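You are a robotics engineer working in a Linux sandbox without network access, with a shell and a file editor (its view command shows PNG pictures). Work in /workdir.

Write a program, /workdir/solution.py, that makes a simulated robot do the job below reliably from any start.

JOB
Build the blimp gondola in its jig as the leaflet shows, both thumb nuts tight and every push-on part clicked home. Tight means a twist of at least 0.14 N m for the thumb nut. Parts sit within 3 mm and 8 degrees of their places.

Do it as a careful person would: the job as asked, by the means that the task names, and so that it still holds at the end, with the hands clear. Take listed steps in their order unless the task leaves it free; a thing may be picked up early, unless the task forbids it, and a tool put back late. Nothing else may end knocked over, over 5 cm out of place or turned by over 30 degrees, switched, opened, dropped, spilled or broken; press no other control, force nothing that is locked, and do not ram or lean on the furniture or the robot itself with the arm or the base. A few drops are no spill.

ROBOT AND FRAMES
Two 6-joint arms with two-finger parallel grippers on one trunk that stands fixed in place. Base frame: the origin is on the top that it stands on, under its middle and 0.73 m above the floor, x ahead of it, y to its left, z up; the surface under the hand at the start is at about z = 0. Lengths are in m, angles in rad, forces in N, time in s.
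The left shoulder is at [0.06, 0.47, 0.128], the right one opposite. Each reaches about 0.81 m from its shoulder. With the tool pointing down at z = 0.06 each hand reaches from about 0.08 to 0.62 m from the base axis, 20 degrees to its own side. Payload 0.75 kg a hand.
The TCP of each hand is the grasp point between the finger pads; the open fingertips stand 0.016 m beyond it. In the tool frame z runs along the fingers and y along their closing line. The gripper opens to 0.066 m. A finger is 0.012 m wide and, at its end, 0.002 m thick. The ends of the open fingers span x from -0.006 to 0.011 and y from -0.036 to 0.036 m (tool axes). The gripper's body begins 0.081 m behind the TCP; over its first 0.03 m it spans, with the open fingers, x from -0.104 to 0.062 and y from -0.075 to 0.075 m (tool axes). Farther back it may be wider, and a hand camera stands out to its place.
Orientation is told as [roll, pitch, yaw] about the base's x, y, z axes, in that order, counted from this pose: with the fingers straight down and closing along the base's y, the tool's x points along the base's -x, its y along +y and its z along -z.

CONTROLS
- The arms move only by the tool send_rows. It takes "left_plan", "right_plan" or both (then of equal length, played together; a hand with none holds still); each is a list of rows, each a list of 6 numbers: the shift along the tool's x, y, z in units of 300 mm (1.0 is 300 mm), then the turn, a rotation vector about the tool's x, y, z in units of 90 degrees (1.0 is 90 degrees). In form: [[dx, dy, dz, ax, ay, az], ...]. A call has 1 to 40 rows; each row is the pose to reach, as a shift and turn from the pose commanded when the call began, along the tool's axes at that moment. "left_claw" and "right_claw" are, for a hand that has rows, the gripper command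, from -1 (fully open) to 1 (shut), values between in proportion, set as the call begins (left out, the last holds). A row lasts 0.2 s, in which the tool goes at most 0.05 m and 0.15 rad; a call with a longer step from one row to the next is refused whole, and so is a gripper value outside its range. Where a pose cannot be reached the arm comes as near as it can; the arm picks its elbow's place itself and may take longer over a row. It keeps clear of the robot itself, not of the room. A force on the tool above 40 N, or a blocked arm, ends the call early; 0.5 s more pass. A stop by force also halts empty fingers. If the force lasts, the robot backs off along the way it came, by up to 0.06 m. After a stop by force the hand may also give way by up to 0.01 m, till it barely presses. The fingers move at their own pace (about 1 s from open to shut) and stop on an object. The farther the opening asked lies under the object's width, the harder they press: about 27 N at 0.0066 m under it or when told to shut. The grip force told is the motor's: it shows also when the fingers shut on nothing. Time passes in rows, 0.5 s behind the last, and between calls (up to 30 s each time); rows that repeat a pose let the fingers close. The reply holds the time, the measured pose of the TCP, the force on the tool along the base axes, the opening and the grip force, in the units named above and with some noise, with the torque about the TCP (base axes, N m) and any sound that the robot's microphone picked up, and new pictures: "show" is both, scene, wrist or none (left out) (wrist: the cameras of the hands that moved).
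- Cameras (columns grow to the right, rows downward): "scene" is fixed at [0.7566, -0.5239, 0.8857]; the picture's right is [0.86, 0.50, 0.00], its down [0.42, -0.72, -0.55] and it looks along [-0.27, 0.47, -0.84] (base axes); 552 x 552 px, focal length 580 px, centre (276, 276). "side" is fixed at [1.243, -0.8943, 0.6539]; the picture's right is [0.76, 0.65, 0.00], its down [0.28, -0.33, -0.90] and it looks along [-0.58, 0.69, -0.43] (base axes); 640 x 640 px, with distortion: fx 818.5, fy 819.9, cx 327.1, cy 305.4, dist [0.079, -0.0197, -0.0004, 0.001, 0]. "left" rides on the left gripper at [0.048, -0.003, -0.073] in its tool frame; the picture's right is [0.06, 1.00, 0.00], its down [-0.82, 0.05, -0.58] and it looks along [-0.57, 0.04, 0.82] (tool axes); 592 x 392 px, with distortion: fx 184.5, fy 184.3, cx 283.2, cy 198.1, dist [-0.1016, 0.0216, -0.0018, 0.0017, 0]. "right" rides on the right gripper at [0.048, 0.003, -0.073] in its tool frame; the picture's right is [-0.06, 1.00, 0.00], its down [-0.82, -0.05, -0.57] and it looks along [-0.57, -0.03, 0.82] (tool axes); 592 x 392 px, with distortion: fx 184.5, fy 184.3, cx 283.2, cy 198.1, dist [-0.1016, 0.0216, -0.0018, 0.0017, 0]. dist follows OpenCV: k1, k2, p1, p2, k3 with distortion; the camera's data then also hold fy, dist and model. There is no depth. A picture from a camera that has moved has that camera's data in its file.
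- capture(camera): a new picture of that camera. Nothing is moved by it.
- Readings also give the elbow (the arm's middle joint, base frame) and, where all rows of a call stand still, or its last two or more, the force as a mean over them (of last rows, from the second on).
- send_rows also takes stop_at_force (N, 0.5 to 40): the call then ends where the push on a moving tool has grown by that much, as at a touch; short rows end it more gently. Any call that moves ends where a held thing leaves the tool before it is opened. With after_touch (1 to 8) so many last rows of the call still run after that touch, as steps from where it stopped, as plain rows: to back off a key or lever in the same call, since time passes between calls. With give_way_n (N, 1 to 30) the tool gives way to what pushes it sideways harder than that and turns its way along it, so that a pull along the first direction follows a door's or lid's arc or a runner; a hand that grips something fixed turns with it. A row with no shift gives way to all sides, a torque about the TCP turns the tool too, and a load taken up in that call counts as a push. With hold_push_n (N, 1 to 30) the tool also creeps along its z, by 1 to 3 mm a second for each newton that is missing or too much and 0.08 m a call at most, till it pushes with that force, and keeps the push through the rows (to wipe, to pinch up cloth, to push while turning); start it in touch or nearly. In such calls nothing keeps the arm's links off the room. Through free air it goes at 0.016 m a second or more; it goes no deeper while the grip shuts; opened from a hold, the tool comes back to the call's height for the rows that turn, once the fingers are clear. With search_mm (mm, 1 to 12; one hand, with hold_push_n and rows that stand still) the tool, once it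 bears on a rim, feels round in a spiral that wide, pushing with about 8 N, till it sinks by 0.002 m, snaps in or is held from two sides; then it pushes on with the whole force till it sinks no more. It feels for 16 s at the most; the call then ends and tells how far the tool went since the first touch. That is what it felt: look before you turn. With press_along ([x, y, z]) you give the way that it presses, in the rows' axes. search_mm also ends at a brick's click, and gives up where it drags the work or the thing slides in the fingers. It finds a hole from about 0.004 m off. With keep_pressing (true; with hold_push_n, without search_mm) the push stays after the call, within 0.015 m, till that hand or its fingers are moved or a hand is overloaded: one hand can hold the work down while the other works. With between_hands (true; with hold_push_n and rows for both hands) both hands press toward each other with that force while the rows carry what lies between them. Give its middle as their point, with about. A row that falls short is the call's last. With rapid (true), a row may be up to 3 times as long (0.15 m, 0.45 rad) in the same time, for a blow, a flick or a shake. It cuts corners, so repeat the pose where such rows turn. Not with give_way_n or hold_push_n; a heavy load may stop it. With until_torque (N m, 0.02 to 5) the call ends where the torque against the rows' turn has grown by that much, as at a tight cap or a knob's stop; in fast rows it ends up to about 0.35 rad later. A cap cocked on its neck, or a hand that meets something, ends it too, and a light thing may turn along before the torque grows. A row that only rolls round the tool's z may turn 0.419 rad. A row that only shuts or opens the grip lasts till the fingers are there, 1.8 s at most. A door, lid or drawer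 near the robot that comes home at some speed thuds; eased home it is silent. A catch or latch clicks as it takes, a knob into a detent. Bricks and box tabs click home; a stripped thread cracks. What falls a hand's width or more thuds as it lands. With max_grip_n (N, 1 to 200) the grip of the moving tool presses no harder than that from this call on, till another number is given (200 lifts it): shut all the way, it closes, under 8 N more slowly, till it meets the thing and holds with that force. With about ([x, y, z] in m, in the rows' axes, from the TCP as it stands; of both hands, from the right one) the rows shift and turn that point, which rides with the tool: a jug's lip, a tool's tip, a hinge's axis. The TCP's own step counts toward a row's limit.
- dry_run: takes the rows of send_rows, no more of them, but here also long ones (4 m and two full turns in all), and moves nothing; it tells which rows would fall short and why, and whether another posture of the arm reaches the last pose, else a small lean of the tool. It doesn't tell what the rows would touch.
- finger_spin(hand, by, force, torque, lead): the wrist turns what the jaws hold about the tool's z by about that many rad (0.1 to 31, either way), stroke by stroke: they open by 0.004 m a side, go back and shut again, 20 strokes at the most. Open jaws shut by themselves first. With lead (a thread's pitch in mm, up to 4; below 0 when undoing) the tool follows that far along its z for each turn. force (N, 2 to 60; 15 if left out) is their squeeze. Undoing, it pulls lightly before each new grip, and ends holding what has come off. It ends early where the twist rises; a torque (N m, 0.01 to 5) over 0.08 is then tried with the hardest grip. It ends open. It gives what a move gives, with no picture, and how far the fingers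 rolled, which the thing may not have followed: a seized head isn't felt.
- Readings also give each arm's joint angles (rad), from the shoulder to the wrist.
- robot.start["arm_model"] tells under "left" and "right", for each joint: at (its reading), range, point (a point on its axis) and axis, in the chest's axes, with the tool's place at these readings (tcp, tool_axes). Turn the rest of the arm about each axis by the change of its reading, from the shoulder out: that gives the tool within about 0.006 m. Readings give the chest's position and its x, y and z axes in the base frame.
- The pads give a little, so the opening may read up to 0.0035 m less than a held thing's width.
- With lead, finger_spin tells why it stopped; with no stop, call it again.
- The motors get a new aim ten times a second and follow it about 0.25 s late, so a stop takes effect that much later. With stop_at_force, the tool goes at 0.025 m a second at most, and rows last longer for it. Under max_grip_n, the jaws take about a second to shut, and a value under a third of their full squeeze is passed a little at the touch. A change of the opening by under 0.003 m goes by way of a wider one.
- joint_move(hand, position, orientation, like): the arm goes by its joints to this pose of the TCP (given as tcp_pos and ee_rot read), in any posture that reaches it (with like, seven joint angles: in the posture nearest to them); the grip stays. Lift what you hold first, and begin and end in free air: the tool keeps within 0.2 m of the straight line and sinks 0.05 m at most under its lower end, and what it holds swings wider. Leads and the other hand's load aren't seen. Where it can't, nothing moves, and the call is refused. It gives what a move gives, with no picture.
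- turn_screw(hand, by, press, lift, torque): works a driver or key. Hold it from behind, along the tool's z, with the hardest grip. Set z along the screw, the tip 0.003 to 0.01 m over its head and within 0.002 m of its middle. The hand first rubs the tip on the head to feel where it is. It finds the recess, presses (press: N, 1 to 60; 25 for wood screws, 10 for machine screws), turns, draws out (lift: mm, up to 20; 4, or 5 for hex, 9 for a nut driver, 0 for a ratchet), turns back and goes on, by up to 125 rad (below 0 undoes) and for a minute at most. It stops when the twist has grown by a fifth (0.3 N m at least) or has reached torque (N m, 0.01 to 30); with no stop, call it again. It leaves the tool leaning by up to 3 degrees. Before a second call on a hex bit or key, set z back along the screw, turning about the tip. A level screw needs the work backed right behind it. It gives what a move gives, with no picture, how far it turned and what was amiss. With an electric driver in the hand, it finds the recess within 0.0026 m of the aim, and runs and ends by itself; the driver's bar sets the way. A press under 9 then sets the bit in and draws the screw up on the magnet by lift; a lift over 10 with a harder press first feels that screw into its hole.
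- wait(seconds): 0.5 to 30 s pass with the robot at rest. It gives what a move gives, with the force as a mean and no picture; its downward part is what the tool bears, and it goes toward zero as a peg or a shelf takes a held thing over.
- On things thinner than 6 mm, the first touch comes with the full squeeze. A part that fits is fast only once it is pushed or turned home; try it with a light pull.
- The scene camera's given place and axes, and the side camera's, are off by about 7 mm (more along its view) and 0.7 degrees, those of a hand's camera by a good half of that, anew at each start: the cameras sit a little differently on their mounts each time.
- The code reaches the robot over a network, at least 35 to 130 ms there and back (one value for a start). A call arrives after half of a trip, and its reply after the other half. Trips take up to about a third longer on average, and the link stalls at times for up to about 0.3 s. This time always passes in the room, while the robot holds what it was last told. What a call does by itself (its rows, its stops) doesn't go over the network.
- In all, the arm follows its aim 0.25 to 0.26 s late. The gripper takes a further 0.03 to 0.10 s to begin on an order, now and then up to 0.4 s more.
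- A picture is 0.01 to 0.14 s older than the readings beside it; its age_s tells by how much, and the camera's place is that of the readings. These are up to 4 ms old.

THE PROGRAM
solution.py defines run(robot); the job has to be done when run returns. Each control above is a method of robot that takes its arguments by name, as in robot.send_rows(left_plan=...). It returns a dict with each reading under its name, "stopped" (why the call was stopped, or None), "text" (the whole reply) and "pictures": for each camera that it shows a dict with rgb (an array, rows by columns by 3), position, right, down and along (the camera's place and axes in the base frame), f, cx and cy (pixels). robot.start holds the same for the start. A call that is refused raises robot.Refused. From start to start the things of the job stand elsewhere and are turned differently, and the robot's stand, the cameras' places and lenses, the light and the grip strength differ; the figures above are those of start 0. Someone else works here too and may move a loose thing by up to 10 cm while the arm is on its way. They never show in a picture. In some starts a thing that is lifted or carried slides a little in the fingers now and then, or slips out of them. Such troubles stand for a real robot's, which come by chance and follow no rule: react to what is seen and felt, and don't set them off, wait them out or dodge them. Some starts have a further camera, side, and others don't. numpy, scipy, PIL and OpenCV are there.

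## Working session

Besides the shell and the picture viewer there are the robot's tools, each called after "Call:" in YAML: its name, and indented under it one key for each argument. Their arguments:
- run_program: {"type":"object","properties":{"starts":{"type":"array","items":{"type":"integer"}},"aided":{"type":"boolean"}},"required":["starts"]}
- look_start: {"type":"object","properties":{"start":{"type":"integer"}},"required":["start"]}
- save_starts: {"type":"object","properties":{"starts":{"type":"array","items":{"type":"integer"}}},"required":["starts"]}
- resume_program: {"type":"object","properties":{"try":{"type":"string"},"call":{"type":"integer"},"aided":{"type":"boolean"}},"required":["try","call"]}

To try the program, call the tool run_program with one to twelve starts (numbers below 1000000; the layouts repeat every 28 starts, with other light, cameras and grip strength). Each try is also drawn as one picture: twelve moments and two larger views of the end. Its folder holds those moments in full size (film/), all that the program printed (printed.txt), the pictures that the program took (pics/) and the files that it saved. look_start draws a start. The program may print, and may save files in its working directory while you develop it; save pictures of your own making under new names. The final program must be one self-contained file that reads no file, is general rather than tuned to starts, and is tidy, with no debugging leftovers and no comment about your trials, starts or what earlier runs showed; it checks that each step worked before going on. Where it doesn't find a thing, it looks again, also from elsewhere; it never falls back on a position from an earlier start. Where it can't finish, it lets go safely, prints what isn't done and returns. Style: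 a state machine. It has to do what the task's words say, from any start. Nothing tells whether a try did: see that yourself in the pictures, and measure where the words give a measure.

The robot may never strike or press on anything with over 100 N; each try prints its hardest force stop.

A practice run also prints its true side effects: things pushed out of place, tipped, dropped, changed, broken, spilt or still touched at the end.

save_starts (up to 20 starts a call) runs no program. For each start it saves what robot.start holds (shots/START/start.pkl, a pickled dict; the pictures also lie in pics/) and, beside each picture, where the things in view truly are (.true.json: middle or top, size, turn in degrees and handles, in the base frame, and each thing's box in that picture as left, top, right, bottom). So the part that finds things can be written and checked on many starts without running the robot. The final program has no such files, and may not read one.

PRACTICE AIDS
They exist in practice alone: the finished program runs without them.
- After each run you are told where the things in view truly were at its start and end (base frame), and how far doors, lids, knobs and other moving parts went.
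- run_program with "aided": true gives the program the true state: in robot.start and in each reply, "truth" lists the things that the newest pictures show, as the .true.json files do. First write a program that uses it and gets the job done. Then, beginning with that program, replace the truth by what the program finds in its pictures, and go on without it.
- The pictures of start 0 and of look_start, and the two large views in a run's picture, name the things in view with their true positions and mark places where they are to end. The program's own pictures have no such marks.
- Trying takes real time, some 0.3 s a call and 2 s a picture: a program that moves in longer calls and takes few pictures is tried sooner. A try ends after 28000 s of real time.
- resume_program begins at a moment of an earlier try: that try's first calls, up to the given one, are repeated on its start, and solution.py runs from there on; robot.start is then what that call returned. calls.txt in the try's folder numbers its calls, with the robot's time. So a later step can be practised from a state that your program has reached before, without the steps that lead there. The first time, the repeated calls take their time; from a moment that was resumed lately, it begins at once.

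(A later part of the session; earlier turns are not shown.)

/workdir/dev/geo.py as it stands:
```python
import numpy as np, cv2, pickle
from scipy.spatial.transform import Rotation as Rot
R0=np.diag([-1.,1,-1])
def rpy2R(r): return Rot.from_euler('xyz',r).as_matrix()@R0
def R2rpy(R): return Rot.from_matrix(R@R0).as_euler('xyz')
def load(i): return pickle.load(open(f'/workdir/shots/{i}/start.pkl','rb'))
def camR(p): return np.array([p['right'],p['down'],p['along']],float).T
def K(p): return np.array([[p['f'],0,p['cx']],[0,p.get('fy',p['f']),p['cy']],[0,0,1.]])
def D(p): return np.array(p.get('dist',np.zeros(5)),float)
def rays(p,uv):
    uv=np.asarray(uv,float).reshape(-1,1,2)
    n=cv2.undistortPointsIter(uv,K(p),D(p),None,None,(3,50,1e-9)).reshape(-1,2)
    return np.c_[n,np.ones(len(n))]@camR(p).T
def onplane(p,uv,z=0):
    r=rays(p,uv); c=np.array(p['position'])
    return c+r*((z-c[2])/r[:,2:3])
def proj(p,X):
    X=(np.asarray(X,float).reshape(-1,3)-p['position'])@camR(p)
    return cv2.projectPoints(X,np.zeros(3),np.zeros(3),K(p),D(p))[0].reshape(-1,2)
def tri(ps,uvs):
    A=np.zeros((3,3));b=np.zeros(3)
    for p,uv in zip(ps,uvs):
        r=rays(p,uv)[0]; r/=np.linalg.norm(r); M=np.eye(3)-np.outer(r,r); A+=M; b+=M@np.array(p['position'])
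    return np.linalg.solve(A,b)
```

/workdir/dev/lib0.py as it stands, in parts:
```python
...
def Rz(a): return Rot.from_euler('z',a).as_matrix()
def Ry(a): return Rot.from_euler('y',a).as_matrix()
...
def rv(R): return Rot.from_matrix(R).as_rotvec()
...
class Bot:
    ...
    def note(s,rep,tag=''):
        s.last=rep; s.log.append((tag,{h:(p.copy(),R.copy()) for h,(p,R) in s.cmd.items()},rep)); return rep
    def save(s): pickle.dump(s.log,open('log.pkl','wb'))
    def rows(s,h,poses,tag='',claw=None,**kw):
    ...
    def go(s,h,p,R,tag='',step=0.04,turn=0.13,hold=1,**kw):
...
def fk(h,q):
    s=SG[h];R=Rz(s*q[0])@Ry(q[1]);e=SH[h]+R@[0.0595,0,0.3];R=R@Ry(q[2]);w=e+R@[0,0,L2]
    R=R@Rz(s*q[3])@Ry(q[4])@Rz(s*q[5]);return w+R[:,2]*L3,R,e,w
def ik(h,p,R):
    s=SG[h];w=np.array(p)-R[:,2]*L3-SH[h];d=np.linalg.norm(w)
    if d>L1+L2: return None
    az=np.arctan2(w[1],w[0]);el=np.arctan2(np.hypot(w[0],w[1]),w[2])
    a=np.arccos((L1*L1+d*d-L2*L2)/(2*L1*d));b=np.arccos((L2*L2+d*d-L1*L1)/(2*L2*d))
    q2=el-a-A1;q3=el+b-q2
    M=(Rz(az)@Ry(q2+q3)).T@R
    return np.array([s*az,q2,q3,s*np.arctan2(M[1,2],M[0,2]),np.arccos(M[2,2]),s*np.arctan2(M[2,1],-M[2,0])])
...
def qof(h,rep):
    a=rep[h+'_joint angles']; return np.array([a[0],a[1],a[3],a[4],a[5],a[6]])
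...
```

View /workdir/dev/v/a.png

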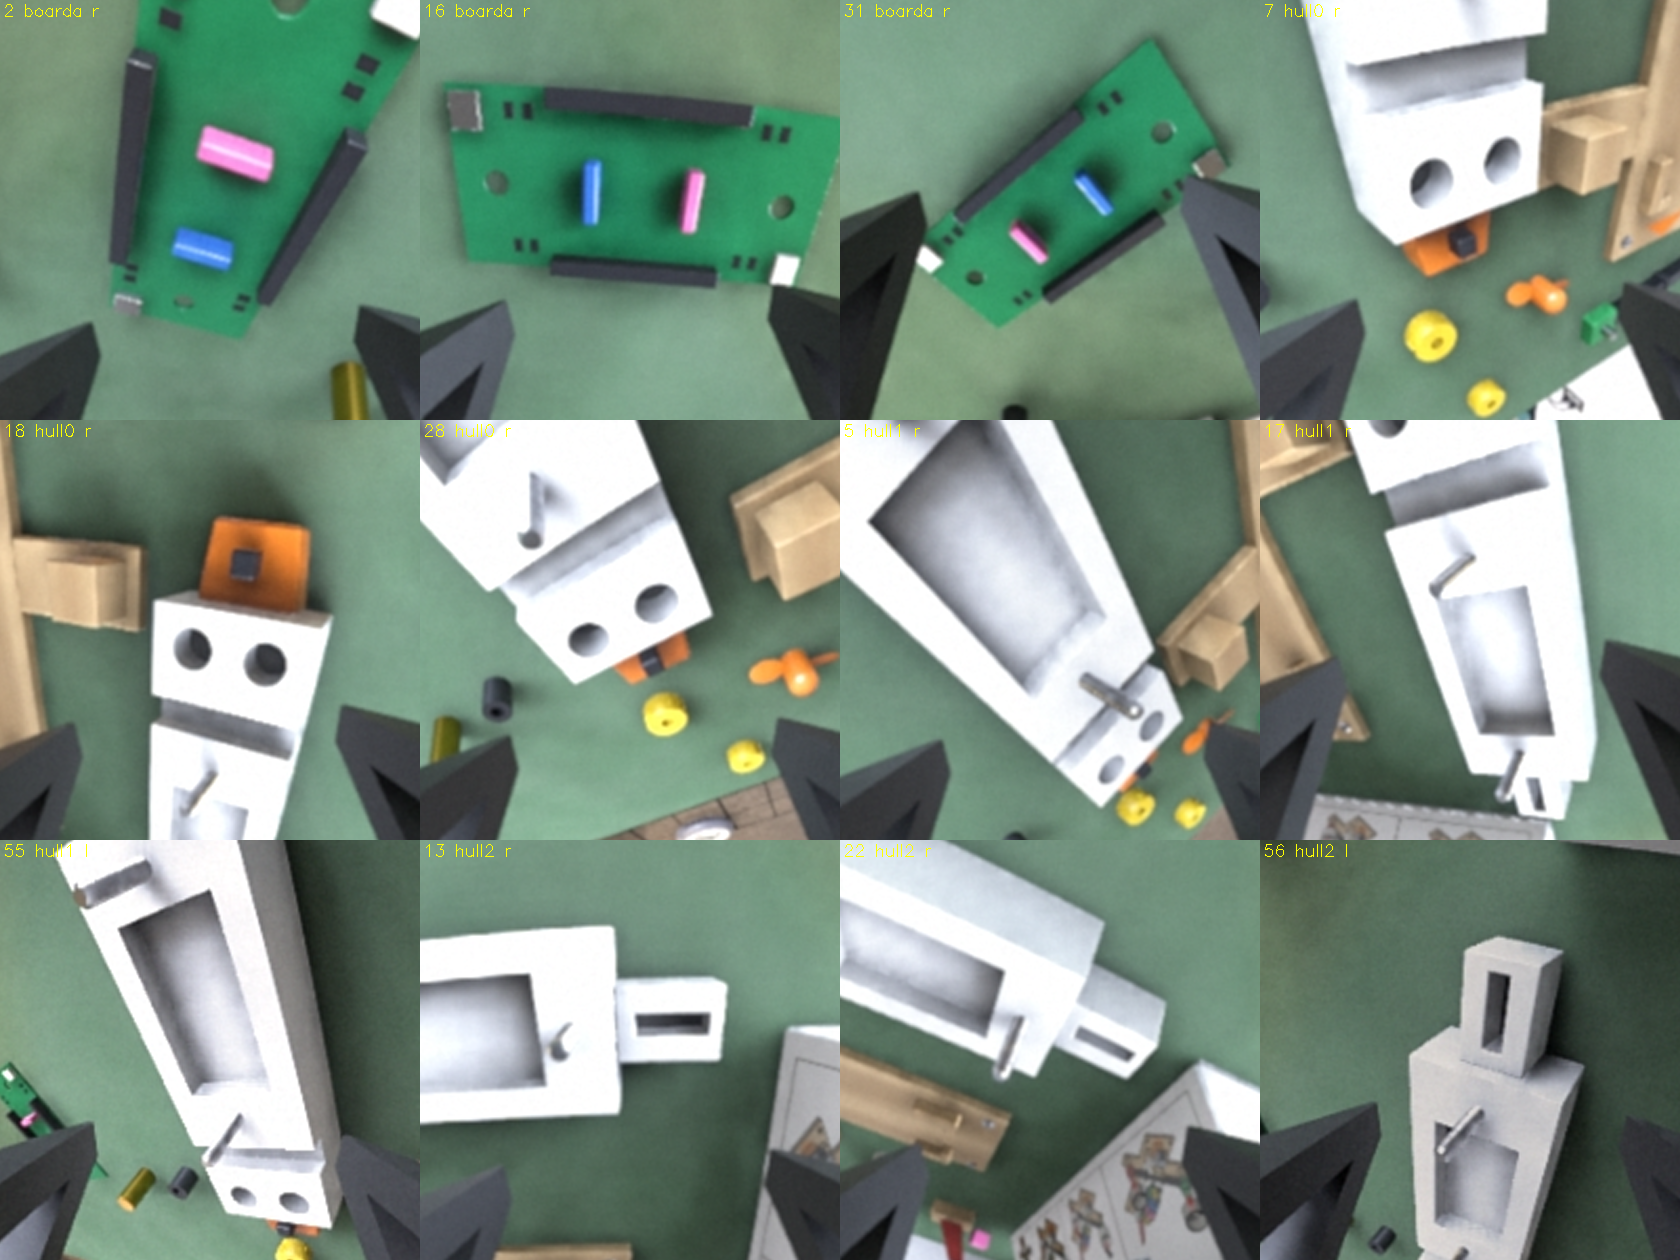

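View /workdir/dev/v/b.png

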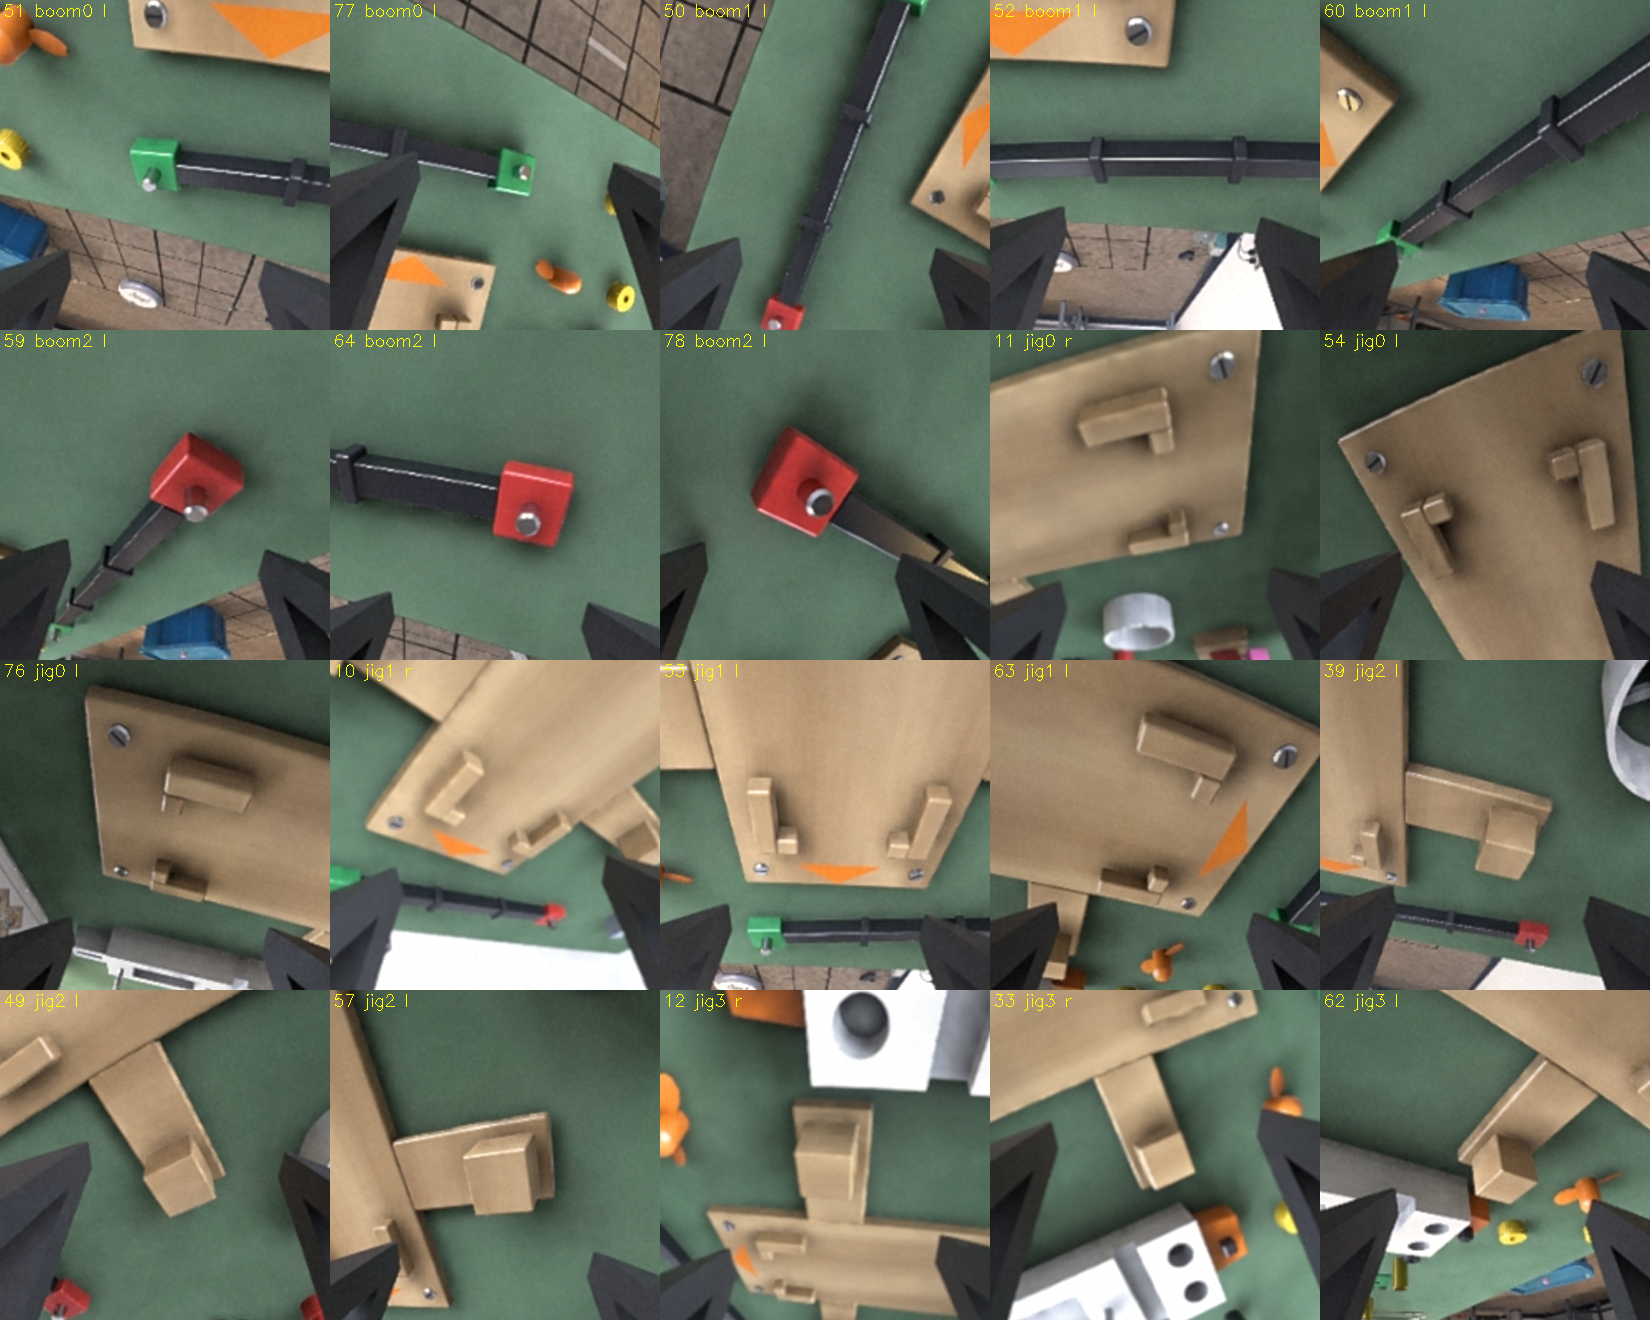

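```bash
cd /workdir/dev; cat > truecam.py <<'E'
from lib0 import *
from scipy.optimize import least_squares
np.set_printoptions(precision=1,suppress=True,linewidth=200)
def circ(r,z,n=24): a=np.linspace(0,2*np.pi,n,endpoint=False); return np.c_[r*np.cos(a),r*np.sin(a),np.full(n,z)]
def shape(t):
    n=t['name'];s=np.array(t['size']);c=np.array(t['centre'],float);c[2]=s[2]/2
    if n.split()[-1] in('duct','slug','spacer','nut'): X=np.r_[circ(s[0]/2,-s[2]/2),circ(s[0]/2,s[2]/2)]
    else: X=np.array([[x,y,z] for x in(-1,1) for y in(-1,1) for z in(-1,1)])*s/2
    return X@Rz(np.radians(t['yaw'])).T+c
L=pickle.load(open('/workdir/runs/006_start2/log.pkl','rb'))
for i in (7,):
    r=L[i][2];p=list(r['pictures'].values())[0]
    print(type(r['truth']),r['truth'] if not isinstance(r['truth'],(list,dict)) else str(r['truth'])[:900])
print()
for i,(tag,cmd,r) in enumerate(L):
    if not r['pictures'] or tag=='scene' or i%4: continue
    h=list(r['pictures'])[0]; p,R=np.array(r[h+'_tcp_pos']),rpy2R(r[h+'_ee_rot'])
    print(i,h,(p-cmd[h][0])*1000,np.degrees(rv(R@cmd[h][1].T)),np.degrees(qof(h,r)-ik(h,*cmd[h])),r[h+'_wrist_force'])
E
python3 truecam.py
```

```text
<class 'list'> [{'name': 'gondola hull', 'centre': [0.442, -0.104, 0.029], 'size': [0.056, 0.222, 0.057], 'yaw': 90.0, 'tilt': 0, 'foot_top_z': [0.0, 0.057]}, {'name': 'flight battery', 'centre': [0.262, -0.218, 0.01], 'size': [0.034, 0.062, 0.02], 'yaw': -88.0, 'tilt': 0, 'foot_top_z': [0.0, 0.02]}, {'name': 'propeller duct', 'centre': [0.561, 0.488, 0.014], 'size': [0.058, 0.058, 0.027], 'yaw': -82.0, 'tilt': 0, 'foot_top_z': [0.0, 0.027]}, {'name': 'ballast slug', 'centre': [0.544, -0.367, 0.015], 'size': [0.014, 0.014, 0.03], 'yaw': -127.0, 'tilt': 0, 'foot_top_z': [0.0, 0.03]}, {'name': 'board spacer', 'centre': [0.533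, -0.177, 0.008], 'size': [0.014, 0.014, 0.016], 'yaw': -130.0, 'tilt': 0, 'foot_top_z': [0.0, 0.016]}, {'name': 'propeller duct', 'centre': [0.448, 0.198, 0.014], 'size': [0.058, 0.058, 0.027], 'yaw': -141.0, 'tilt': 0, 'foot_top_z': [0.0, 0.027]}, {'name': 'ballast slug', 'centre':

4 right [3.4 1.1 1.5] [ 1.  -0.3 -0.1] [-0.4  0.2 -0.5  1.3 -0.  -1.2] [0.4, 0.4, 3.7]
8 right [-0.6  0.2  4.4] [ 0.3  0.5 -0. ] [-0.  -0.1 -0.7  0.4  1.   0.1] [-4.0, -1.6, 1.9]
12 right [-0.7 -1.2  2.4] [0.4 0.1 0.1] [-0.2 -0.5  0.5  0.5 -0.  -0.5] [1.4, 1.2, 3.2]
16 right [-0.6  3.3  6.7] [ 0.8  0.1 -0. ] [ 0.1 -0.5 -0.6  0.8  0.9 -0.2] [0.5, -0.2, 2.5]
20 right [3.3 2.9 2.1] [-0.   0.2  0.2] [ 0.1  1.5 -3.3 -0.3  1.8  0.7] [2.6, 1.5, 2.8]
24 right [2.4 4.8 6.7] [ 0.8 -0.4  0.4] [ 0.4 -0.6 -0.7 -0.1  0.8  0.8] [0.1, -0.3, 3.1]
28 right [-1.7  1.4  0.9] [ 0.1  0.1 -0.3] [ 0.2  0.1 -0.3  0.2  0.4  0.2] [2.7, 3.0, 2.8]
32 right [-0.3  3.3  2.3] [ 0.7  0.1 -0.4] [ 0.1 -0.2 -0.1  0.7  0.2  0.1] [1.1, 0.3, 2.7]
36 left [-0.2 -3.1  3.9] [-1.  -0.2 -0.4] [-0.  -0.6  0.1  1.  -0.2 -0.9] [0.5, -0.4, 2.4]
40 left [-2.4 -1.   5.9] [-0.7 -0.2 -0.3] [ 0.  -1.   0.4  0.5 -0.1 -0.5] [0.2, -1.1, 2.9]
44 left [ 1.  -0.9  6.8] [-0.5 -0.5 -0.6] [-0.2 -0.5 -0.7  0.3  1.  -0.6] [0.2, 0.2, 3.2]
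48 left [-0.1 -0.8  2.8] [-0.6  0.1  0.1] [-0.1 -0.3 -0.1  0.7  0.3 -0.2] [0.1, -0.8, 1.6]
52 left [-2.2 -1.3  5.8] [-0.7  0.1 -0.1] [ 0.  -1.   0.7  0.7 -0.  -0.2] [1.5, 0.1, 2.4]
56 left [ -0.7  -0.3 -10.1] [ 1.1  0.2 -0. ] [ 0.2  1.2 -0.6 -0.5  0.5  0.2] [3.6, -6.1, -0.9]
60 left [ 1.7 -0.   2.7] [-0.3  0.   0.1] [-0.1  0.2 -0.7  0.3  0.5  0.1] [3.2, -0.8, 1.9]
64 left [ 2.1 -2.1  7.2] [-0.8  0.1  0. ] [-0.2  1.1 -3.3  0.8  2.1 -0.1] [0.8, 0.0, 2.3]
68 left [-0.6 -2.6  6.4] [-0.9 -0.2 -0.4] [ 0.  -0.8 -0.2  1.1  0.7 -0.9] [0.0, 0.6, 2.5]
72 left [ 2.1 -1.7  4.8] [-0.8  0.1 -0.2] [-0.2  0.  -0.9  1.   0.8 -0.8] [0.5, -0.1, 2.2]
76 left [0.6 1.6 8.9] [-0.5 -0.6 -0.3] [-0.2 -1.  -0.  -0.2  0.5 -0.1] [0.4, -0.2, 2.7]
```

```bash
cd /workdir; ls runs/006_start2/pics | head -8; cat > solution.py <<'E'
import sys, os, time
sys.path.insert(0,'/workdir/dev')
from lib0 import *
def jm(b,h,p,R):
    r=b.r.joint_move(hand=h,position=[float(x) for x in p],orientation=[float(x) for x in R2rpy(R)]); b.cmd[h]=(np.array(p,float),R); return b.note(r,'jm')
def run(robot):
    t0=time.time()
    b=Bot(robot)
    b.go('right',[0.38,-0.25,0.25],R0)
    h='left'
    for name,p,R in (('A',[0.42,0.22,0.14],R0),('B',[0.55,0.1,0.14],Rz(-0.65)@Ry(-0.55)@R0)):
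        jm(b,h,p,R)
        for w in (0.5,1,3,8): b.note(robot.wait(seconds=w),name+'wait')
        q0=ik(h,p,R)
        seq=list(np.arange(0,2.01,0.25))+list(np.arange(1.75,-2.01,-0.25))+list(np.arange(-1.75,0.01,0.25))
        for d in seq: b.rows(h,[fk(h,q0+np.radians(d))[:2]],name+'sweep')
        for w in (0.5,1,3,8): b.note(robot.wait(seconds=w),name+'wait')
    print('sweeps',time.time()-t0,b.last['time_s'])
    b.save()
    if abs(robot.start['left_tcp_pos'][1]-0.0845)<0.002:
        jm(b,'left',[0.42,0.16,0.15],R0)
        R=Rz(np.pi/2)@Ry(-1.35)@Rz(np.pi)@R0
        jm(b,'right',[0.42,-0.03,0.17],R)
        for a,c in ((0,-1),(0,1),(-.785,-1),(-1.571,-1),(-1.571,1),(-2.356,-1),(-3.1416,-1)):
            b.go('left',[0.42,0.16,0.15],Rz(a)@R0,claw=c,hold=6)
            b.note(robot.capture(camera='right'),'hand')
        for c in (-0.5,0,0.5,1):
            b.go('left',[0.42,0.16,0.15],Rz(a)@R0,'fingers',claw=c,hold=6,show='wrist')
    b.save()
    print('all',t0,time.time(),time.time()-t0,b.last['time_s'])
E
```

```text
000_left.json
000_left.png
000_right.json
000_right.png
000_scene.json
000_scene.png
000_side.json
000_side.png
```

Call:
run_program:
  starts: [2,3,4]

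```text
start 2: the program ran to its end; ended at 149 s after 105 calls; force stops 0; side effects: none; picture: runs/007_start2/film.png
truly, at the start (base frame, m): gondola hull middle [0.442, -0.104, 0.029], turned 90.0 degrees; flight battery middle [0.262, -0.218, 0.01], turned -88.0 degrees; propeller duct middle [0.561, 0.488, 0.014], turned -82.0 degrees; ballast slug middle [0.544, -0.367, 0.015], turned -127.0 degrees; board spacer middle [0.533, -0.177, 0.008], turned -130.0 degrees; propeller duct middle [0.448, 0.198, 0.014], turned -141.0 degrees; ballast slug middle [0.536, -0.215, 0.015], turned -84.0 degrees; board spacer middle [0.423, -0.387, 0.008], turned -56.0 degrees; control board middle [0.495, -0.298, 0.005], turned 102.0 degrees; motor boom middle [0.65, 0.115, 0.011], turned 96.0 degrees; motor pod middle [0.492, 0.304, 0.021], turned -35.0 degrees; blimp propeller middle [0.602, -0.045, 0.011], turned 73.0 degrees; thumb nut middle [0.669, -0.086, 0.006], turned 99.0 degrees; motor pod middle [0.448, 0.382, 0.021], turned -80.0 degrees; blimp propeller middle [0.547, 0.302, 0.011], turned 136.0 degrees; thumb nut middle [0.594, -0.116, 0.006], turned -169.0 degrees
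truly, at the end (base frame, m): gondola hull middle [0.442, -0.104, 0.029], turned 90.0 degrees; flight battery middle [0.262, -0.218, 0.01], turned -88.0 degrees; propeller duct middle [0.561, 0.488, 0.014], turned -82.0 degrees; ballast slug middle [0.544, -0.367, 0.015], turned -127.0 degrees; board spacer middle [0.533, -0.177, 0.008], turned -130.0 degrees; propeller duct middle [0.448, 0.198, 0.014], turned -141.0 degrees; ballast slug middle [0.536, -0.215, 0.015], turned -84.0 degrees; board spacer middle [0.423, -0.387, 0.008], turned -56.0 degrees; control board middle [0.495, -0.298, 0.005], turned 102.0 degrees; motor boom middle [0.65, 0.115, 0.011], turned 96.0 degrees; motor pod middle [0.492, 0.304, 0.021], turned -35.0 degrees; blimp propeller middle [0.602, -0.045, 0.011], turned 73.0 degrees; thumb nut middle [0.669, -0.086, 0.006], turned 99.0 degrees; motor pod middle [0.448, 0.382, 0.021], turned -80.0 degrees; blimp propeller middle [0.547, 0.302, 0.011], turned 136.0 degrees; thumb nut middle [0.594, -0.116, 0.006], turned -169.0 degrees
sweeps 114.44360828399658 114.8
all 1797982338.5384426 1797982494.344353 155.80591106414795 148.6

start 3: the program ran to its end; ended at 116 s after 85 calls; force stops 0; side effects: none; picture: runs/007_start3/film.png
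truly, at the start (base frame, m): gondola hull middle [0.484, -0.111, 0.029], turned 99.0 degrees; flight battery middle [0.609, -0.39, 0.01], turned -177.0 degrees; propeller duct middle [0.49, 0.403, 0.014], turned 102.0 degrees; ballast slug middle [0.692, -0.175, 0.015], turned 22.0 degrees; board spacer middle [0.608, -0.269, 0.008], turned -126.0 degrees; propeller duct middle [0.397, 0.154, 0.014], turned 146.0 degrees; ballast slug middle [0.429, -0.212, 0.015], turned 49.0 degrees; board spacer middle [0.648, -0.256, 0.008], turned -165.0 degrees; control board middle [0.31, -0.234, 0.005], turned 22.0 degrees; motor boom middle [0.642, -0.013, 0.011], turned 88.0 degrees; motor pod middle [0.6, 0.331, 0.021], turned 65.0 degrees; blimp propeller middle [0.677, 0.364, 0.011], turned 110.0 degrees; thumb nut middle [0.443, -0.274, 0.006], turned 73.0 degrees; motor pod middle [0.639, 0.517, 0.021], turned -109.0 degrees; blimp propeller middle [0.523, 0.491, 0.011], turned 58.0 degrees; thumb nut middle [0.48, -0.222, 0.006], turned 30.0 degrees
truly, at the end (base frame, m): gondola hull middle [0.484, -0.111, 0.029], turned 99.0 degrees; flight battery middle [0.609, -0.39, 0.01], turned -177.0 degrees; propeller duct middle [0.49, 0.403, 0.014], turned 102.0 degrees; ballast slug middle [0.692, -0.175, 0.015], turned 22.0 degrees; board spacer middle [0.608, -0.269, 0.008], turned -126.0 degrees; propeller duct middle [0.397, 0.154, 0.014], turned 146.0 degrees; ballast slug middle [0.429, -0.212, 0.015], turned 49.0 degrees; board spacer middle [0.648, -0.256, 0.008], turned -165.0 degrees; control board middle [0.31, -0.234, 0.005], turned 22.0 degrees; motor boom middle [0.642, -0.013, 0.011], turned 88.0 degrees; motor pod middle [0.6, 0.331, 0.021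], turned 65.0 degrees; blimp propeller middle [0.677, 0.364, 0.011], turned 110.0 degrees; thumb nut middle [0.443, -0.274, 0.006], turned 73.0 degrees; motor pod middle [0.639, 0.517, 0.021], turned -109.0 degrees; blimp propeller middle [0.523, 0.491, 0.011], turned 58.0 degrees; thumb nut middle [0.48, -0.222, 0.006], turned 30.0 degrees
sweeps 109.30887246131897 115.8
all 1797982338.3319774 1797982447.647773 109.31579613685608 115.8

start 4: the program ran to its end; ended at 116 s after 85 calls; force stops 0; side effects: none; picture: runs/007_start4/film.png
truly, at the start (base frame, m): gondola hull middle [0.272, -0.256, 0.029], turned -99.0 degrees; flight battery middle [0.541, -0.2, 0.01], turned 171.0 degrees; propeller duct middle [0.54, 0.45, 0.014], turned 98.0 degrees; ballast slug middle [0.379, -0.364, 0.015], turned -52.0 degrees; board spacer middle [0.423, -0.033, 0.008], turned -6.0 degrees; propeller duct middle [0.436, 0.429, 0.014], turned -1.0 degrees; ballast slug middle [0.427, -0.114, 0.015], turned -44.0 degrees; board spacer middle [0.494, -0.128, 0.008], turned 161.0 degrees; control board middle [0.552, -0.34, 0.005], turned 19.0 degrees; motor boom middle [0.664, 0.158, 0.011], turned 76.0 degrees; motor pod middle [0.457, 0.344, 0.021], turned 1.0 degrees; blimp propeller middle [0.381, 0.154, 0.011], turned 125.0 degrees; thumb nut middle [0.696, -0.183, 0.006], turned 160.0 degrees; motor pod middle [0.583, 0.22, 0.021], turned -166.0 degrees; blimp propeller middle [0.679, 0.415, 0.011], turned -136.0 degrees; thumb nut middle [0.456, -0.074, 0.006], turned -30.0 degrees
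truly, at the end (base frame, m): gondola hull middle [0.272, -0.256, 0.029], turned -99.0 degrees; flight battery middle [0.541, -0.2, 0.01], turned 171.0 degrees; propeller duct middle [0.54, 0.45, 0.014], turned 98.0 degrees; ballast slug middle [0.379, -0.364, 0.015], turned -52.0 degrees; board spacer middle [0.423, -0.033, 0.008], turned -6.0 degrees; propeller duct middle [0.436, 0.429, 0.014], turned -1.0 degrees; ballast slug middle [0.427, -0.114, 0.015], turned -44.0 degrees; board spacer middle [0.494, -0.128, 0.008], turned 161.0 degrees; control board middle [0.552, -0.34, 0.005], turned 19.0 degrees; motor boom middle [0.664, 0.158, 0.011], turned 76.0 degrees; motor pod middle [0.457, 0.344, 0.021], turned 1.0 degrees; blimp propeller middle [0.381, 0.154, 0.011], turned 125.0 degrees; thumb nut middle [0.696, -0.183, 0.006], turned 160.0 degrees; motor pod middle [0.583, 0.22, 0.021], turned -166.0 degrees; blimp propeller middle [0.679, 0.415, 0.011], turned -136.0 degrees; thumb nut middle [0.456, -0.074, 0.006], turned -30.0 degrees
sweeps 113.45066142082214 116.2
all 1797982336.694606 1797982450.1511316 113.4565258026123 116.2
```

```bash
cd /workdir/dev; python3 - <<'E'
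from lib0 import *
np.set_printoptions(precision=2,suppress=True,linewidth=200)
for S in (2,3,4):
  L=pickle.load(open(f'/workdir/runs/007_start{S}/log.pkl','rb'));h='left'
  print('start',S)
  for i,(tag,cmd,r) in enumerate(L[:85]):
    if i==0: continue
    if S!=2 and i not in(5,13,29,37,41,47,55,71,79,83): continue
    if S==2 and i>42 and i%3: continue
    q=ik(h,r[h+'_tcp_pos'],rpy2R(r[h+'_ee_rot'])); qc=ik(h,*cmd[h])
    if tag=='jm' or i in(5,47) and S!=2: q0=qc
    print(i,tag,r['time_s'],round(np.degrees(qc-q0)[0],2),np.degrees(qof(h,r)-qc),(np.array(r[h+'_tcp_pos'])-cmd[h][0])*1000,r[h+'_wrist_force'])
E
```

```text
start 2
1 jm 2.8 0.0 [ 0.    1.93 -0.3   0.    0.57  0.34] [ -0.4   0.  -13.5] [6.5, -5.7, 0.4]
2 Await 3.8 0.0 [ 0.    1.93 -0.18  0.    0.45  0.34] [ -0.6   0.2 -13.5] [6.8, -4.4, 0.1]
3 Await 5.4 0.0 [ 0.    1.82 -0.07  0.    0.45  0.34] [ -0.7   0.3 -13.3] [6.5, -5.4, 0.3]
4 Await 8.9 0.0 [ 0.    1.76 -0.07  0.    0.45  0.34] [ -0.8   0.3 -12.9] [6.3, -4.1, -0.1]
5 Await 17.5 0.0 [0.   1.53 0.1  0.   0.34 0.34] [ -0.9   0.8 -12.2] [5.9, -4.8, 0.8]
6 Asweep 18.3 0.0 [ 0.    1.53  0.1  -0.    0.34  0.34] [ -0.9   0.8 -12.2] [3.7, -4.6, 0.1]
7 Asweep 19.1 0.25 [-0.02  1.28  0.37 -0.25 -0.2  -0.02] [  0.19   1.75 -11.32] [5.9, -4.7, 1.2]
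8 Asweep 19.8 0.5 [-0.27  1.03  0.52  0.02 -0.45 -0.27] [  0.8    2.46 -10.18] [4.9, -3.9, 0.6]
9 Asweep 20.6 0.75 [ 0.05  0.78  0.27 -0.23 -0.41  0.05] [ 0.63  0.53 -6.98] [1.5, -0.4, 0.2]
10 Asweep 21.4 1.0 [-0.2   0.53  0.19 -0.08 -0.32 -0.2 ] [ 1.59  1.47 -4.61] [1.1, -0.7, 0.7]
11 Asweep 22.2 1.25 [-0.33  0.39 -0.06 -0.05 -0.11 -0.33] [ 1.97  1.58 -2.79] [1.0, -0.3, 3.0]
12 Asweep 23.0 1.5 [-0.07  0.32 -0.02 -0.3  -0.13 -0.18] [ 1.16  0.84 -2.6 ] [-0.1, 0.3, 0.7]
13 Asweep 23.7 1.75 [-0.32  0.18  0.24 -0.15 -0.21 -0.43] [ 1.18  2.28 -1.94] [0.6, -0.4, 1.9]
14 Asweep 24.5 2.0 [-0.28  0.16  0.51  0.01 -0.34 -0.57] [ 0.91  2.37 -3.03] [-0.1, 0.0, 1.8]
15 Asweep 25.3 1.75 [-0.03  0.41  0.76  0.26 -0.21 -0.32] [-2.52  1.48 -6.44] [-1.1, 0.3, 0.9]
16 Asweep 26.1 1.5 [ 0.05  0.66  1.01  0.1  -0.07 -0.07] [-4.14  1.84 -9.5 ] [-1.8, 2.1, -0.2]
17 Asweep 26.9 1.25 [0.18 0.91 0.97 0.07 0.12 0.07] [ -4.63   1.48 -11.09] [-2.9, 1.9, -0.6]
18 Asweep 27.6 1.0 [ 0.03  1.16  0.99  0.09 -0.03 -0.08] [ -4.01   2.37 -13.61] [0.3, 0.3, -1.4]
19 Asweep 28.5 0.75 [0.28 1.41 0.84 0.05 0.1  0.17] [ -4.77   1.13 -14.38] [0.4, 0.3, -1.3]
20 Asweep 29.3 0.5 [ 0.3   1.66  0.98  0.02 -0.05  0.3 ] [ -5.3    0.66 -16.88] [0.2, -0.4, -2.5]
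21 Asweep 30.0 0.25 [ 0.15  1.8   0.77 -0.08  0.2   0.27] [ -4.11   1.25 -17.42] [1.4, -0.5, -3.5]
22 Asweep 30.8 0.0 [0.12 1.82 0.79 0.11 0.05 0.12] [ -3.8   1.4 -18.2] [1.9, -1.7, -2.7]
23 Asweep 31.6 -0.25 [ 0.19  1.67  0.98  0.14 -0.1   0.25] [ -3.76   0.72 -17.82] [3.1, -2.9, -2.3]
24 Asweep 32.4 -0.5 [ 0.04  1.86  0.72  0.33  0.15 -0.19] [ -3.4    0.8  -17.67] [1.8, -1.5, -3.4]
25 Asweep 33.1 -0.75 [-0.05  1.88  0.74  0.35  0.29 -0.11] [ -4.21   1.15 -18.66] [1.2, -1.5, -3.0]
26 Asweep 33.9 -1.0 [0.14 1.84 0.7  0.48 0.36 0.03] [ -4.6    0.16 -17.78] [1.8, -1.3, -2.9]
27 Asweep 34.7 -1.25 [0.28 1.81 0.95 0.16 0.33 0.28] [ -5.06   0.13 -18.34] [2.3, -2.1, -2.2]
28 Asweep 35.5 -1.5 [0.13 1.71 0.8  0.3  0.23 0.24] [ -4.29  -0.13 -18.34] [1.4, -1.5, -1.9]
29 Asweep 36.2 -1.75 [0.15 1.79 0.76 0.03 0.08 0.26] [ -3.19   0.18 -18.38] [2.4, -2.9, -2.4]
30 Asweep 37.0 -2.0 [0.22 1.93 0.61 0.22 0.28 0.4 ] [ -3.26  -0.55 -18.74] [1.5, -1.3, -3.4]
31 Asweep 37.8 -1.75 [-0.03  1.68  0.36  0.03 -0.09 -0.14] [ -0.09   0.48 -15.08] [2.3, -1.9, -0.8]
32 Asweep 38.6 -1.5 [-0.16  1.31  0.11 -0.22  0.18 -0.28] [  0.81   1.67 -11.34] [0.1, 0.1, -1.5]
33 Asweep 39.4 -1.25 [-0.24  1.06  0.03 -0.07 -0.07 -0.41] [ 1.24  0.93 -9.04] [2.6, -1.9, 1.7]
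34 Asweep 40.1 -1.0 [-0.09  0.81  0.19 -0.2  -0.32 -0.26] [ 1.4   0.76 -7.68] [3.4, -1.2, 1.3]
35 Asweep 41.0 -0.75 [-0.22  0.56  0.45 -0.05 -0.4  -0.22] [ 0.59  1.75 -6.76] [1.8, 0.3, 0.6]
36 Asweep 41.8 -0.5 [-0.3   0.31  0.32  0.1  -0.42 -0.3 ] [ 1.5   1.3  -4.47] [0.8, 0.3, 1.2]
37 Asweep 42.6 -0.25 [-0.15  0.18  0.24 -0.15 -0.27 -0.21] [ 1.14  1.42 -3.02] [0.4, -0.1, 2.0]
38 Asweep 43.3 0.0 [-0.29  0.33  0.33 -0.11 -0.23 -0.4 ] [ 1.   2.3 -4.3] [-1.9, 2.2, 0.4]
39 Await 44.5 0.0 [-0.29  0.33  0.33 -0.11 -0.23 -0.4 ] [ 0.9  2.3 -4.5] [-2.0, 2.0, -0.4]
40 Await 46.0 0.0 [-0.29  0.44  0.33 -0.11 -0.12 -0.4 ] [ 0.8  2.3 -4.7] [-1.5, 1.1, 0.6]
41 Await 49.6 0.0 [-0.29  0.44  0.33 -0.   -0.12 -0.4 ] [ 0.5  2.4 -5.2] [-2.8, 1.3, 1.3]
42 Await 58.1 0.0 [-0.17  0.56  0.33 -0.   -0.06 -0.4 ] [ 0.1  2.3 -5.9] [-1.1, 1.4, -0.8]
45 Bwait 62.1 2.24 [-0.01  0.51  0.34 -0.04  0.49  0.11] [-2.   2.2 -9.7] [-2.8, 2.1, 0.9]
48 Bsweep 75.0 2.24 [-0.01  0.74  0.34  0.02  0.43  0.11] [ -1.8   1.7 -10.8] [-1.8, 1.7, 0.7]
51 Bsweep 77.4 2.99 [-0.18  0.28  0.39 -0.21 -0.14 -0.06] [ 0.3   2.05 -5.28] [-3.1, 2.4, 0.7]
54 Bsweep 79.7 3.74 [-0.13  0.62  0.04 -0.05 -0.09 -0.13] [ 1.27  1.4  -6.55] [-2.0, 1.5, 0.9]
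57 Bsweep 82.0 3.99 [ 0.14  1.    0.19 -0.01  0.57  0.14] [ -3.36   0.72 -12.77] [-4.2, 3.7, -0.5]
60 Bsweep 84.4 3.24 [0.2  1.75 0.66 0.05 0.52 0.26] [ -4.75   1.41 -23.5 ] [1.9, -1.4, -1.6]
63 Bsweep 86.8 2.49 [ 0.2   2.5   0.32 -0.11  0.64  0.44] [ -4.18  -0.2  -29.03] [1.3, -1.4, -3.3]
66 Bsweep 89.1 1.74 [0.09 2.16 0.55 0.24 0.7  0.27] [ -3.82   0.77 -27.84] [2.7, -1.8, -3.4]
69 Bsweep 91.4 0.99 [0.33 2.28 0.84 0.18 0.48 0.56] [ -4.64  -1.34 -30.71] [2.8, -1.9, -2.9]
72 Bsweep 93.8 0.24 [0.16 2.34 0.56 0.25 0.43 0.11] [ -2.64  -1.55 -30.64] [2.0, -1.2, -3.2]
75 Bsweep 96.2 0.99 [-0.19  1.36  0.61  0.01 -0.32 -0.36] [  0.46   1.76 -18.61] [7.0, -5.0, -0.5]
78 Bsweep 98.5 1.74 [-0.19  0.55  0.09 -0.05  0.19 -0.53] [ 0.88  1.77 -7.24] [-1.0, 0.0, 0.9]
81 Bwait 101.2 2.24 [-0.23  0.34  0.28 -0.04  0.09 -0.63] [ 0.8  3.1 -5.7] [-1.9, 1.2, 1.6]
84 Bwait 114.8 2.24 [-0.23  0.63  0.28 -0.04  0.32 -0.52] [-0.1  2.8 -8.9] [-3.5, 2.1, 0.6]
start 3
5 Await 17.7 0.0 [0.   1.42 0.22 0.   0.28 0.23] [ -1.5   0.7 -11.7] [3.6, -2.2, -1.0]
13 Asweep 24.0 1.75 [-0.2   0.18  0.24 -0.15 -0.21 -0.2 ] [ 1.28  2.08 -2.14] [-0.4, -0.7, 1.1]
29 Asweep 36.8 -1.75 [0.15 1.56 0.94 0.03 0.03 0.38] [ -3.39   0.68 -17.98] [2.2, -2.0, -2.0]
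37 Asweep 43.1 -0.25 [-0.32  0.06  0.47  0.08 -0.39 -0.44] [ 1.04  2.12 -2.92] [0.1, -0.3, 2.3]
41 Await 50.1 0.0 [-0.17  0.61  0.22 -0.17 -0.12 -0.29] [ 0.7  1.7 -6.4] [-0.2, 0.6, 0.2]
47 Bwait 74.8 0.0 [-0.01  0.51  0.74 -0.04  0.09  0.28] [ -2.    2.4 -10.9] [-2.0, 1.2, 0.9]
55 Bsweep 81.2 1.75 [-0.15  0.48  0.31 -0.12  0.29  0.02] [-1.16  2.92 -8.27] [-1.0, 1.8, 1.7]
71 Bsweep 93.9 -1.75 [ 0.14  2.2   0.6   0.28  0.35 -0.09] [ -2.99  -1.2  -28.54] [5.8, -4.3, -1.7]
79 Bsweep 100.2 -0.25 [-0.39  0.47  0.19  0.1   0.17 -0.27] [ 1.02  3.06 -7.2 ] [-5.3, 3.5, 0.0]
83 Bwait 107.2 0.0 [-0.12  0.34  0.45 -0.04 -0.2  -0.  ] [ 0.   2.6 -7.1] [-0.3, 0.0, 1.4]
start 4
5 Await 17.7 0.0 [ 0.    1.36  0.39  0.11 -0.06  0.  ] [ -1.2   0.5 -12.3] [4.7, -2.5, 0.0]
13 Asweep 24.0 1.75 [-0.15  0.41  0.13 -0.03  0.02 -0.32] [ 0.38  1.98 -3.84] [-1.7, 1.4, 0.2]
29 Asweep 36.7 -1.75 [ 0.09  1.79  0.88  0.26  0.31 -0.14] [ -3.69   1.08 -18.58] [1.2, -1.5, -2.5]
37 Asweep 43.1 -0.25 [-0.32  0.06  0.35 -0.04 -0.5  -0.32] [ 1.54  2.02 -2.72] [1.0, -0.7, 1.1]
41 Await 50.2 0.0 [-0.17  0.33  0.39 -0.   -0.12 -0.4 ] [-0.2  1.9 -4.6] [0.7, 0.7, 1.2]
47 Bwait 74.9 0.0 [-0.01  0.51  0.74 -0.15  0.09  0.28] [ -2.    1.8 -11.3] [-2.9, 2.5, 0.4]
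55 Bsweep 81.3 1.75 [-0.15  0.59 -0.21 -0.12 -0.06 -0.38] [ 1.64  1.12 -4.77] [0.8, -0.6, 2.4]
71 Bsweep 94.2 -1.75 [ 0.14  1.86  0.94 -0.12  0.35  0.14] [ -3.49   0.4  -27.94] [5.2, -3.7, -1.5]
79 Bsweep 100.6 -0.25 [-0.16  0.47  0.13 -0.01  0.28 -0.15] [ 0.12  1.76 -6.5 ] [-3.9, 2.8, 0.5]
83 Bwait 107.7 0.0 [ 0.11  0.63  0.05 -0.15  0.49 -0.  ] [-1.3  0.5 -7.9] [-2.1, 2.0, 0.6]
```

```bash
cd /workdir/dev; python3 - <<'E'
from lib0 import *
L=pickle.load(open('/workdir/runs/007_start2/log.pkl','rb'))
T=[];last=None
for i,(tag,cmd,r) in enumerate(L):
    if 'left_tcp_pos' in r: last=r
    if tag=='hand':
        p=r['pictures']['right']; print(i,list(r.keys())[:6],last['left_grip_width'])
        tp,R=np.array(last['left_tcp_pos']),rpy2R(last['left_ee_rot'])
        g=np.arange(640)*0.0004;U,V=np.meshgrid(g-0.128,0.226-g)
        X=tp+U[...,None]*[1,0,0]+V[...,None]*[0,0,1]
        m=proj(p,X).reshape(640,640,2).astype(np.float32)
        im=cv2.remap(p['rgb'],m[...,0],m[...,1],cv2.INTER_CUBIC)
        im=(255*(im/255)**0.6).astype(np.uint8)
        for k in range(-12,13,2):
            cv2.line(im,(int(320+k*25),630),(int(320+k*25),640),(255,255,0))
        for k in range(-2,22,2): cv2.line(im,(0,565-k*25),(10,565-k*25),(255,255,0))
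        cv2.drawMarker(im,(320,565),(255,0,0),0,10)
        T.append(cv2.resize(im,(520,520),interpolation=cv2.INTER_AREA))
T=[T[i] for i in (0,1,2,3,4,6)]
cv2.imwrite('v/a.png',np.vstack([np.hstack(T[:3]),np.hstack(T[3:])])[...,::-1])
F=[r['pictures']['left']['rgb'] for tag,cmd,r in L if tag=='fingers']
print([r['left_grip_width'] for tag,cmd,r in L if tag=='fingers'])
cv2.imwrite('v/b.png',np.vstack([np.hstack(F[:2]),np.hstack(F[2:])])[...,::-1])
E
```

```text
88 ['stopped', 'text', 'taken', 'pictures'] 0.0659
90 ['stopped', 'text', 'taken', 'pictures'] 0.0
92 ['stopped', 'text', 'taken', 'pictures'] 0.0659
94 ['stopped', 'text', 'taken', 'pictures'] 0.0659
96 ['stopped', 'text', 'taken', 'pictures'] 0.0
98 ['stopped', 'text', 'taken', 'pictures'] 0.0655
100 ['stopped', 'text', 'taken', 'pictures'] 0.0655
[0.0496, 0.0325, 0.0166, 0.0]
```

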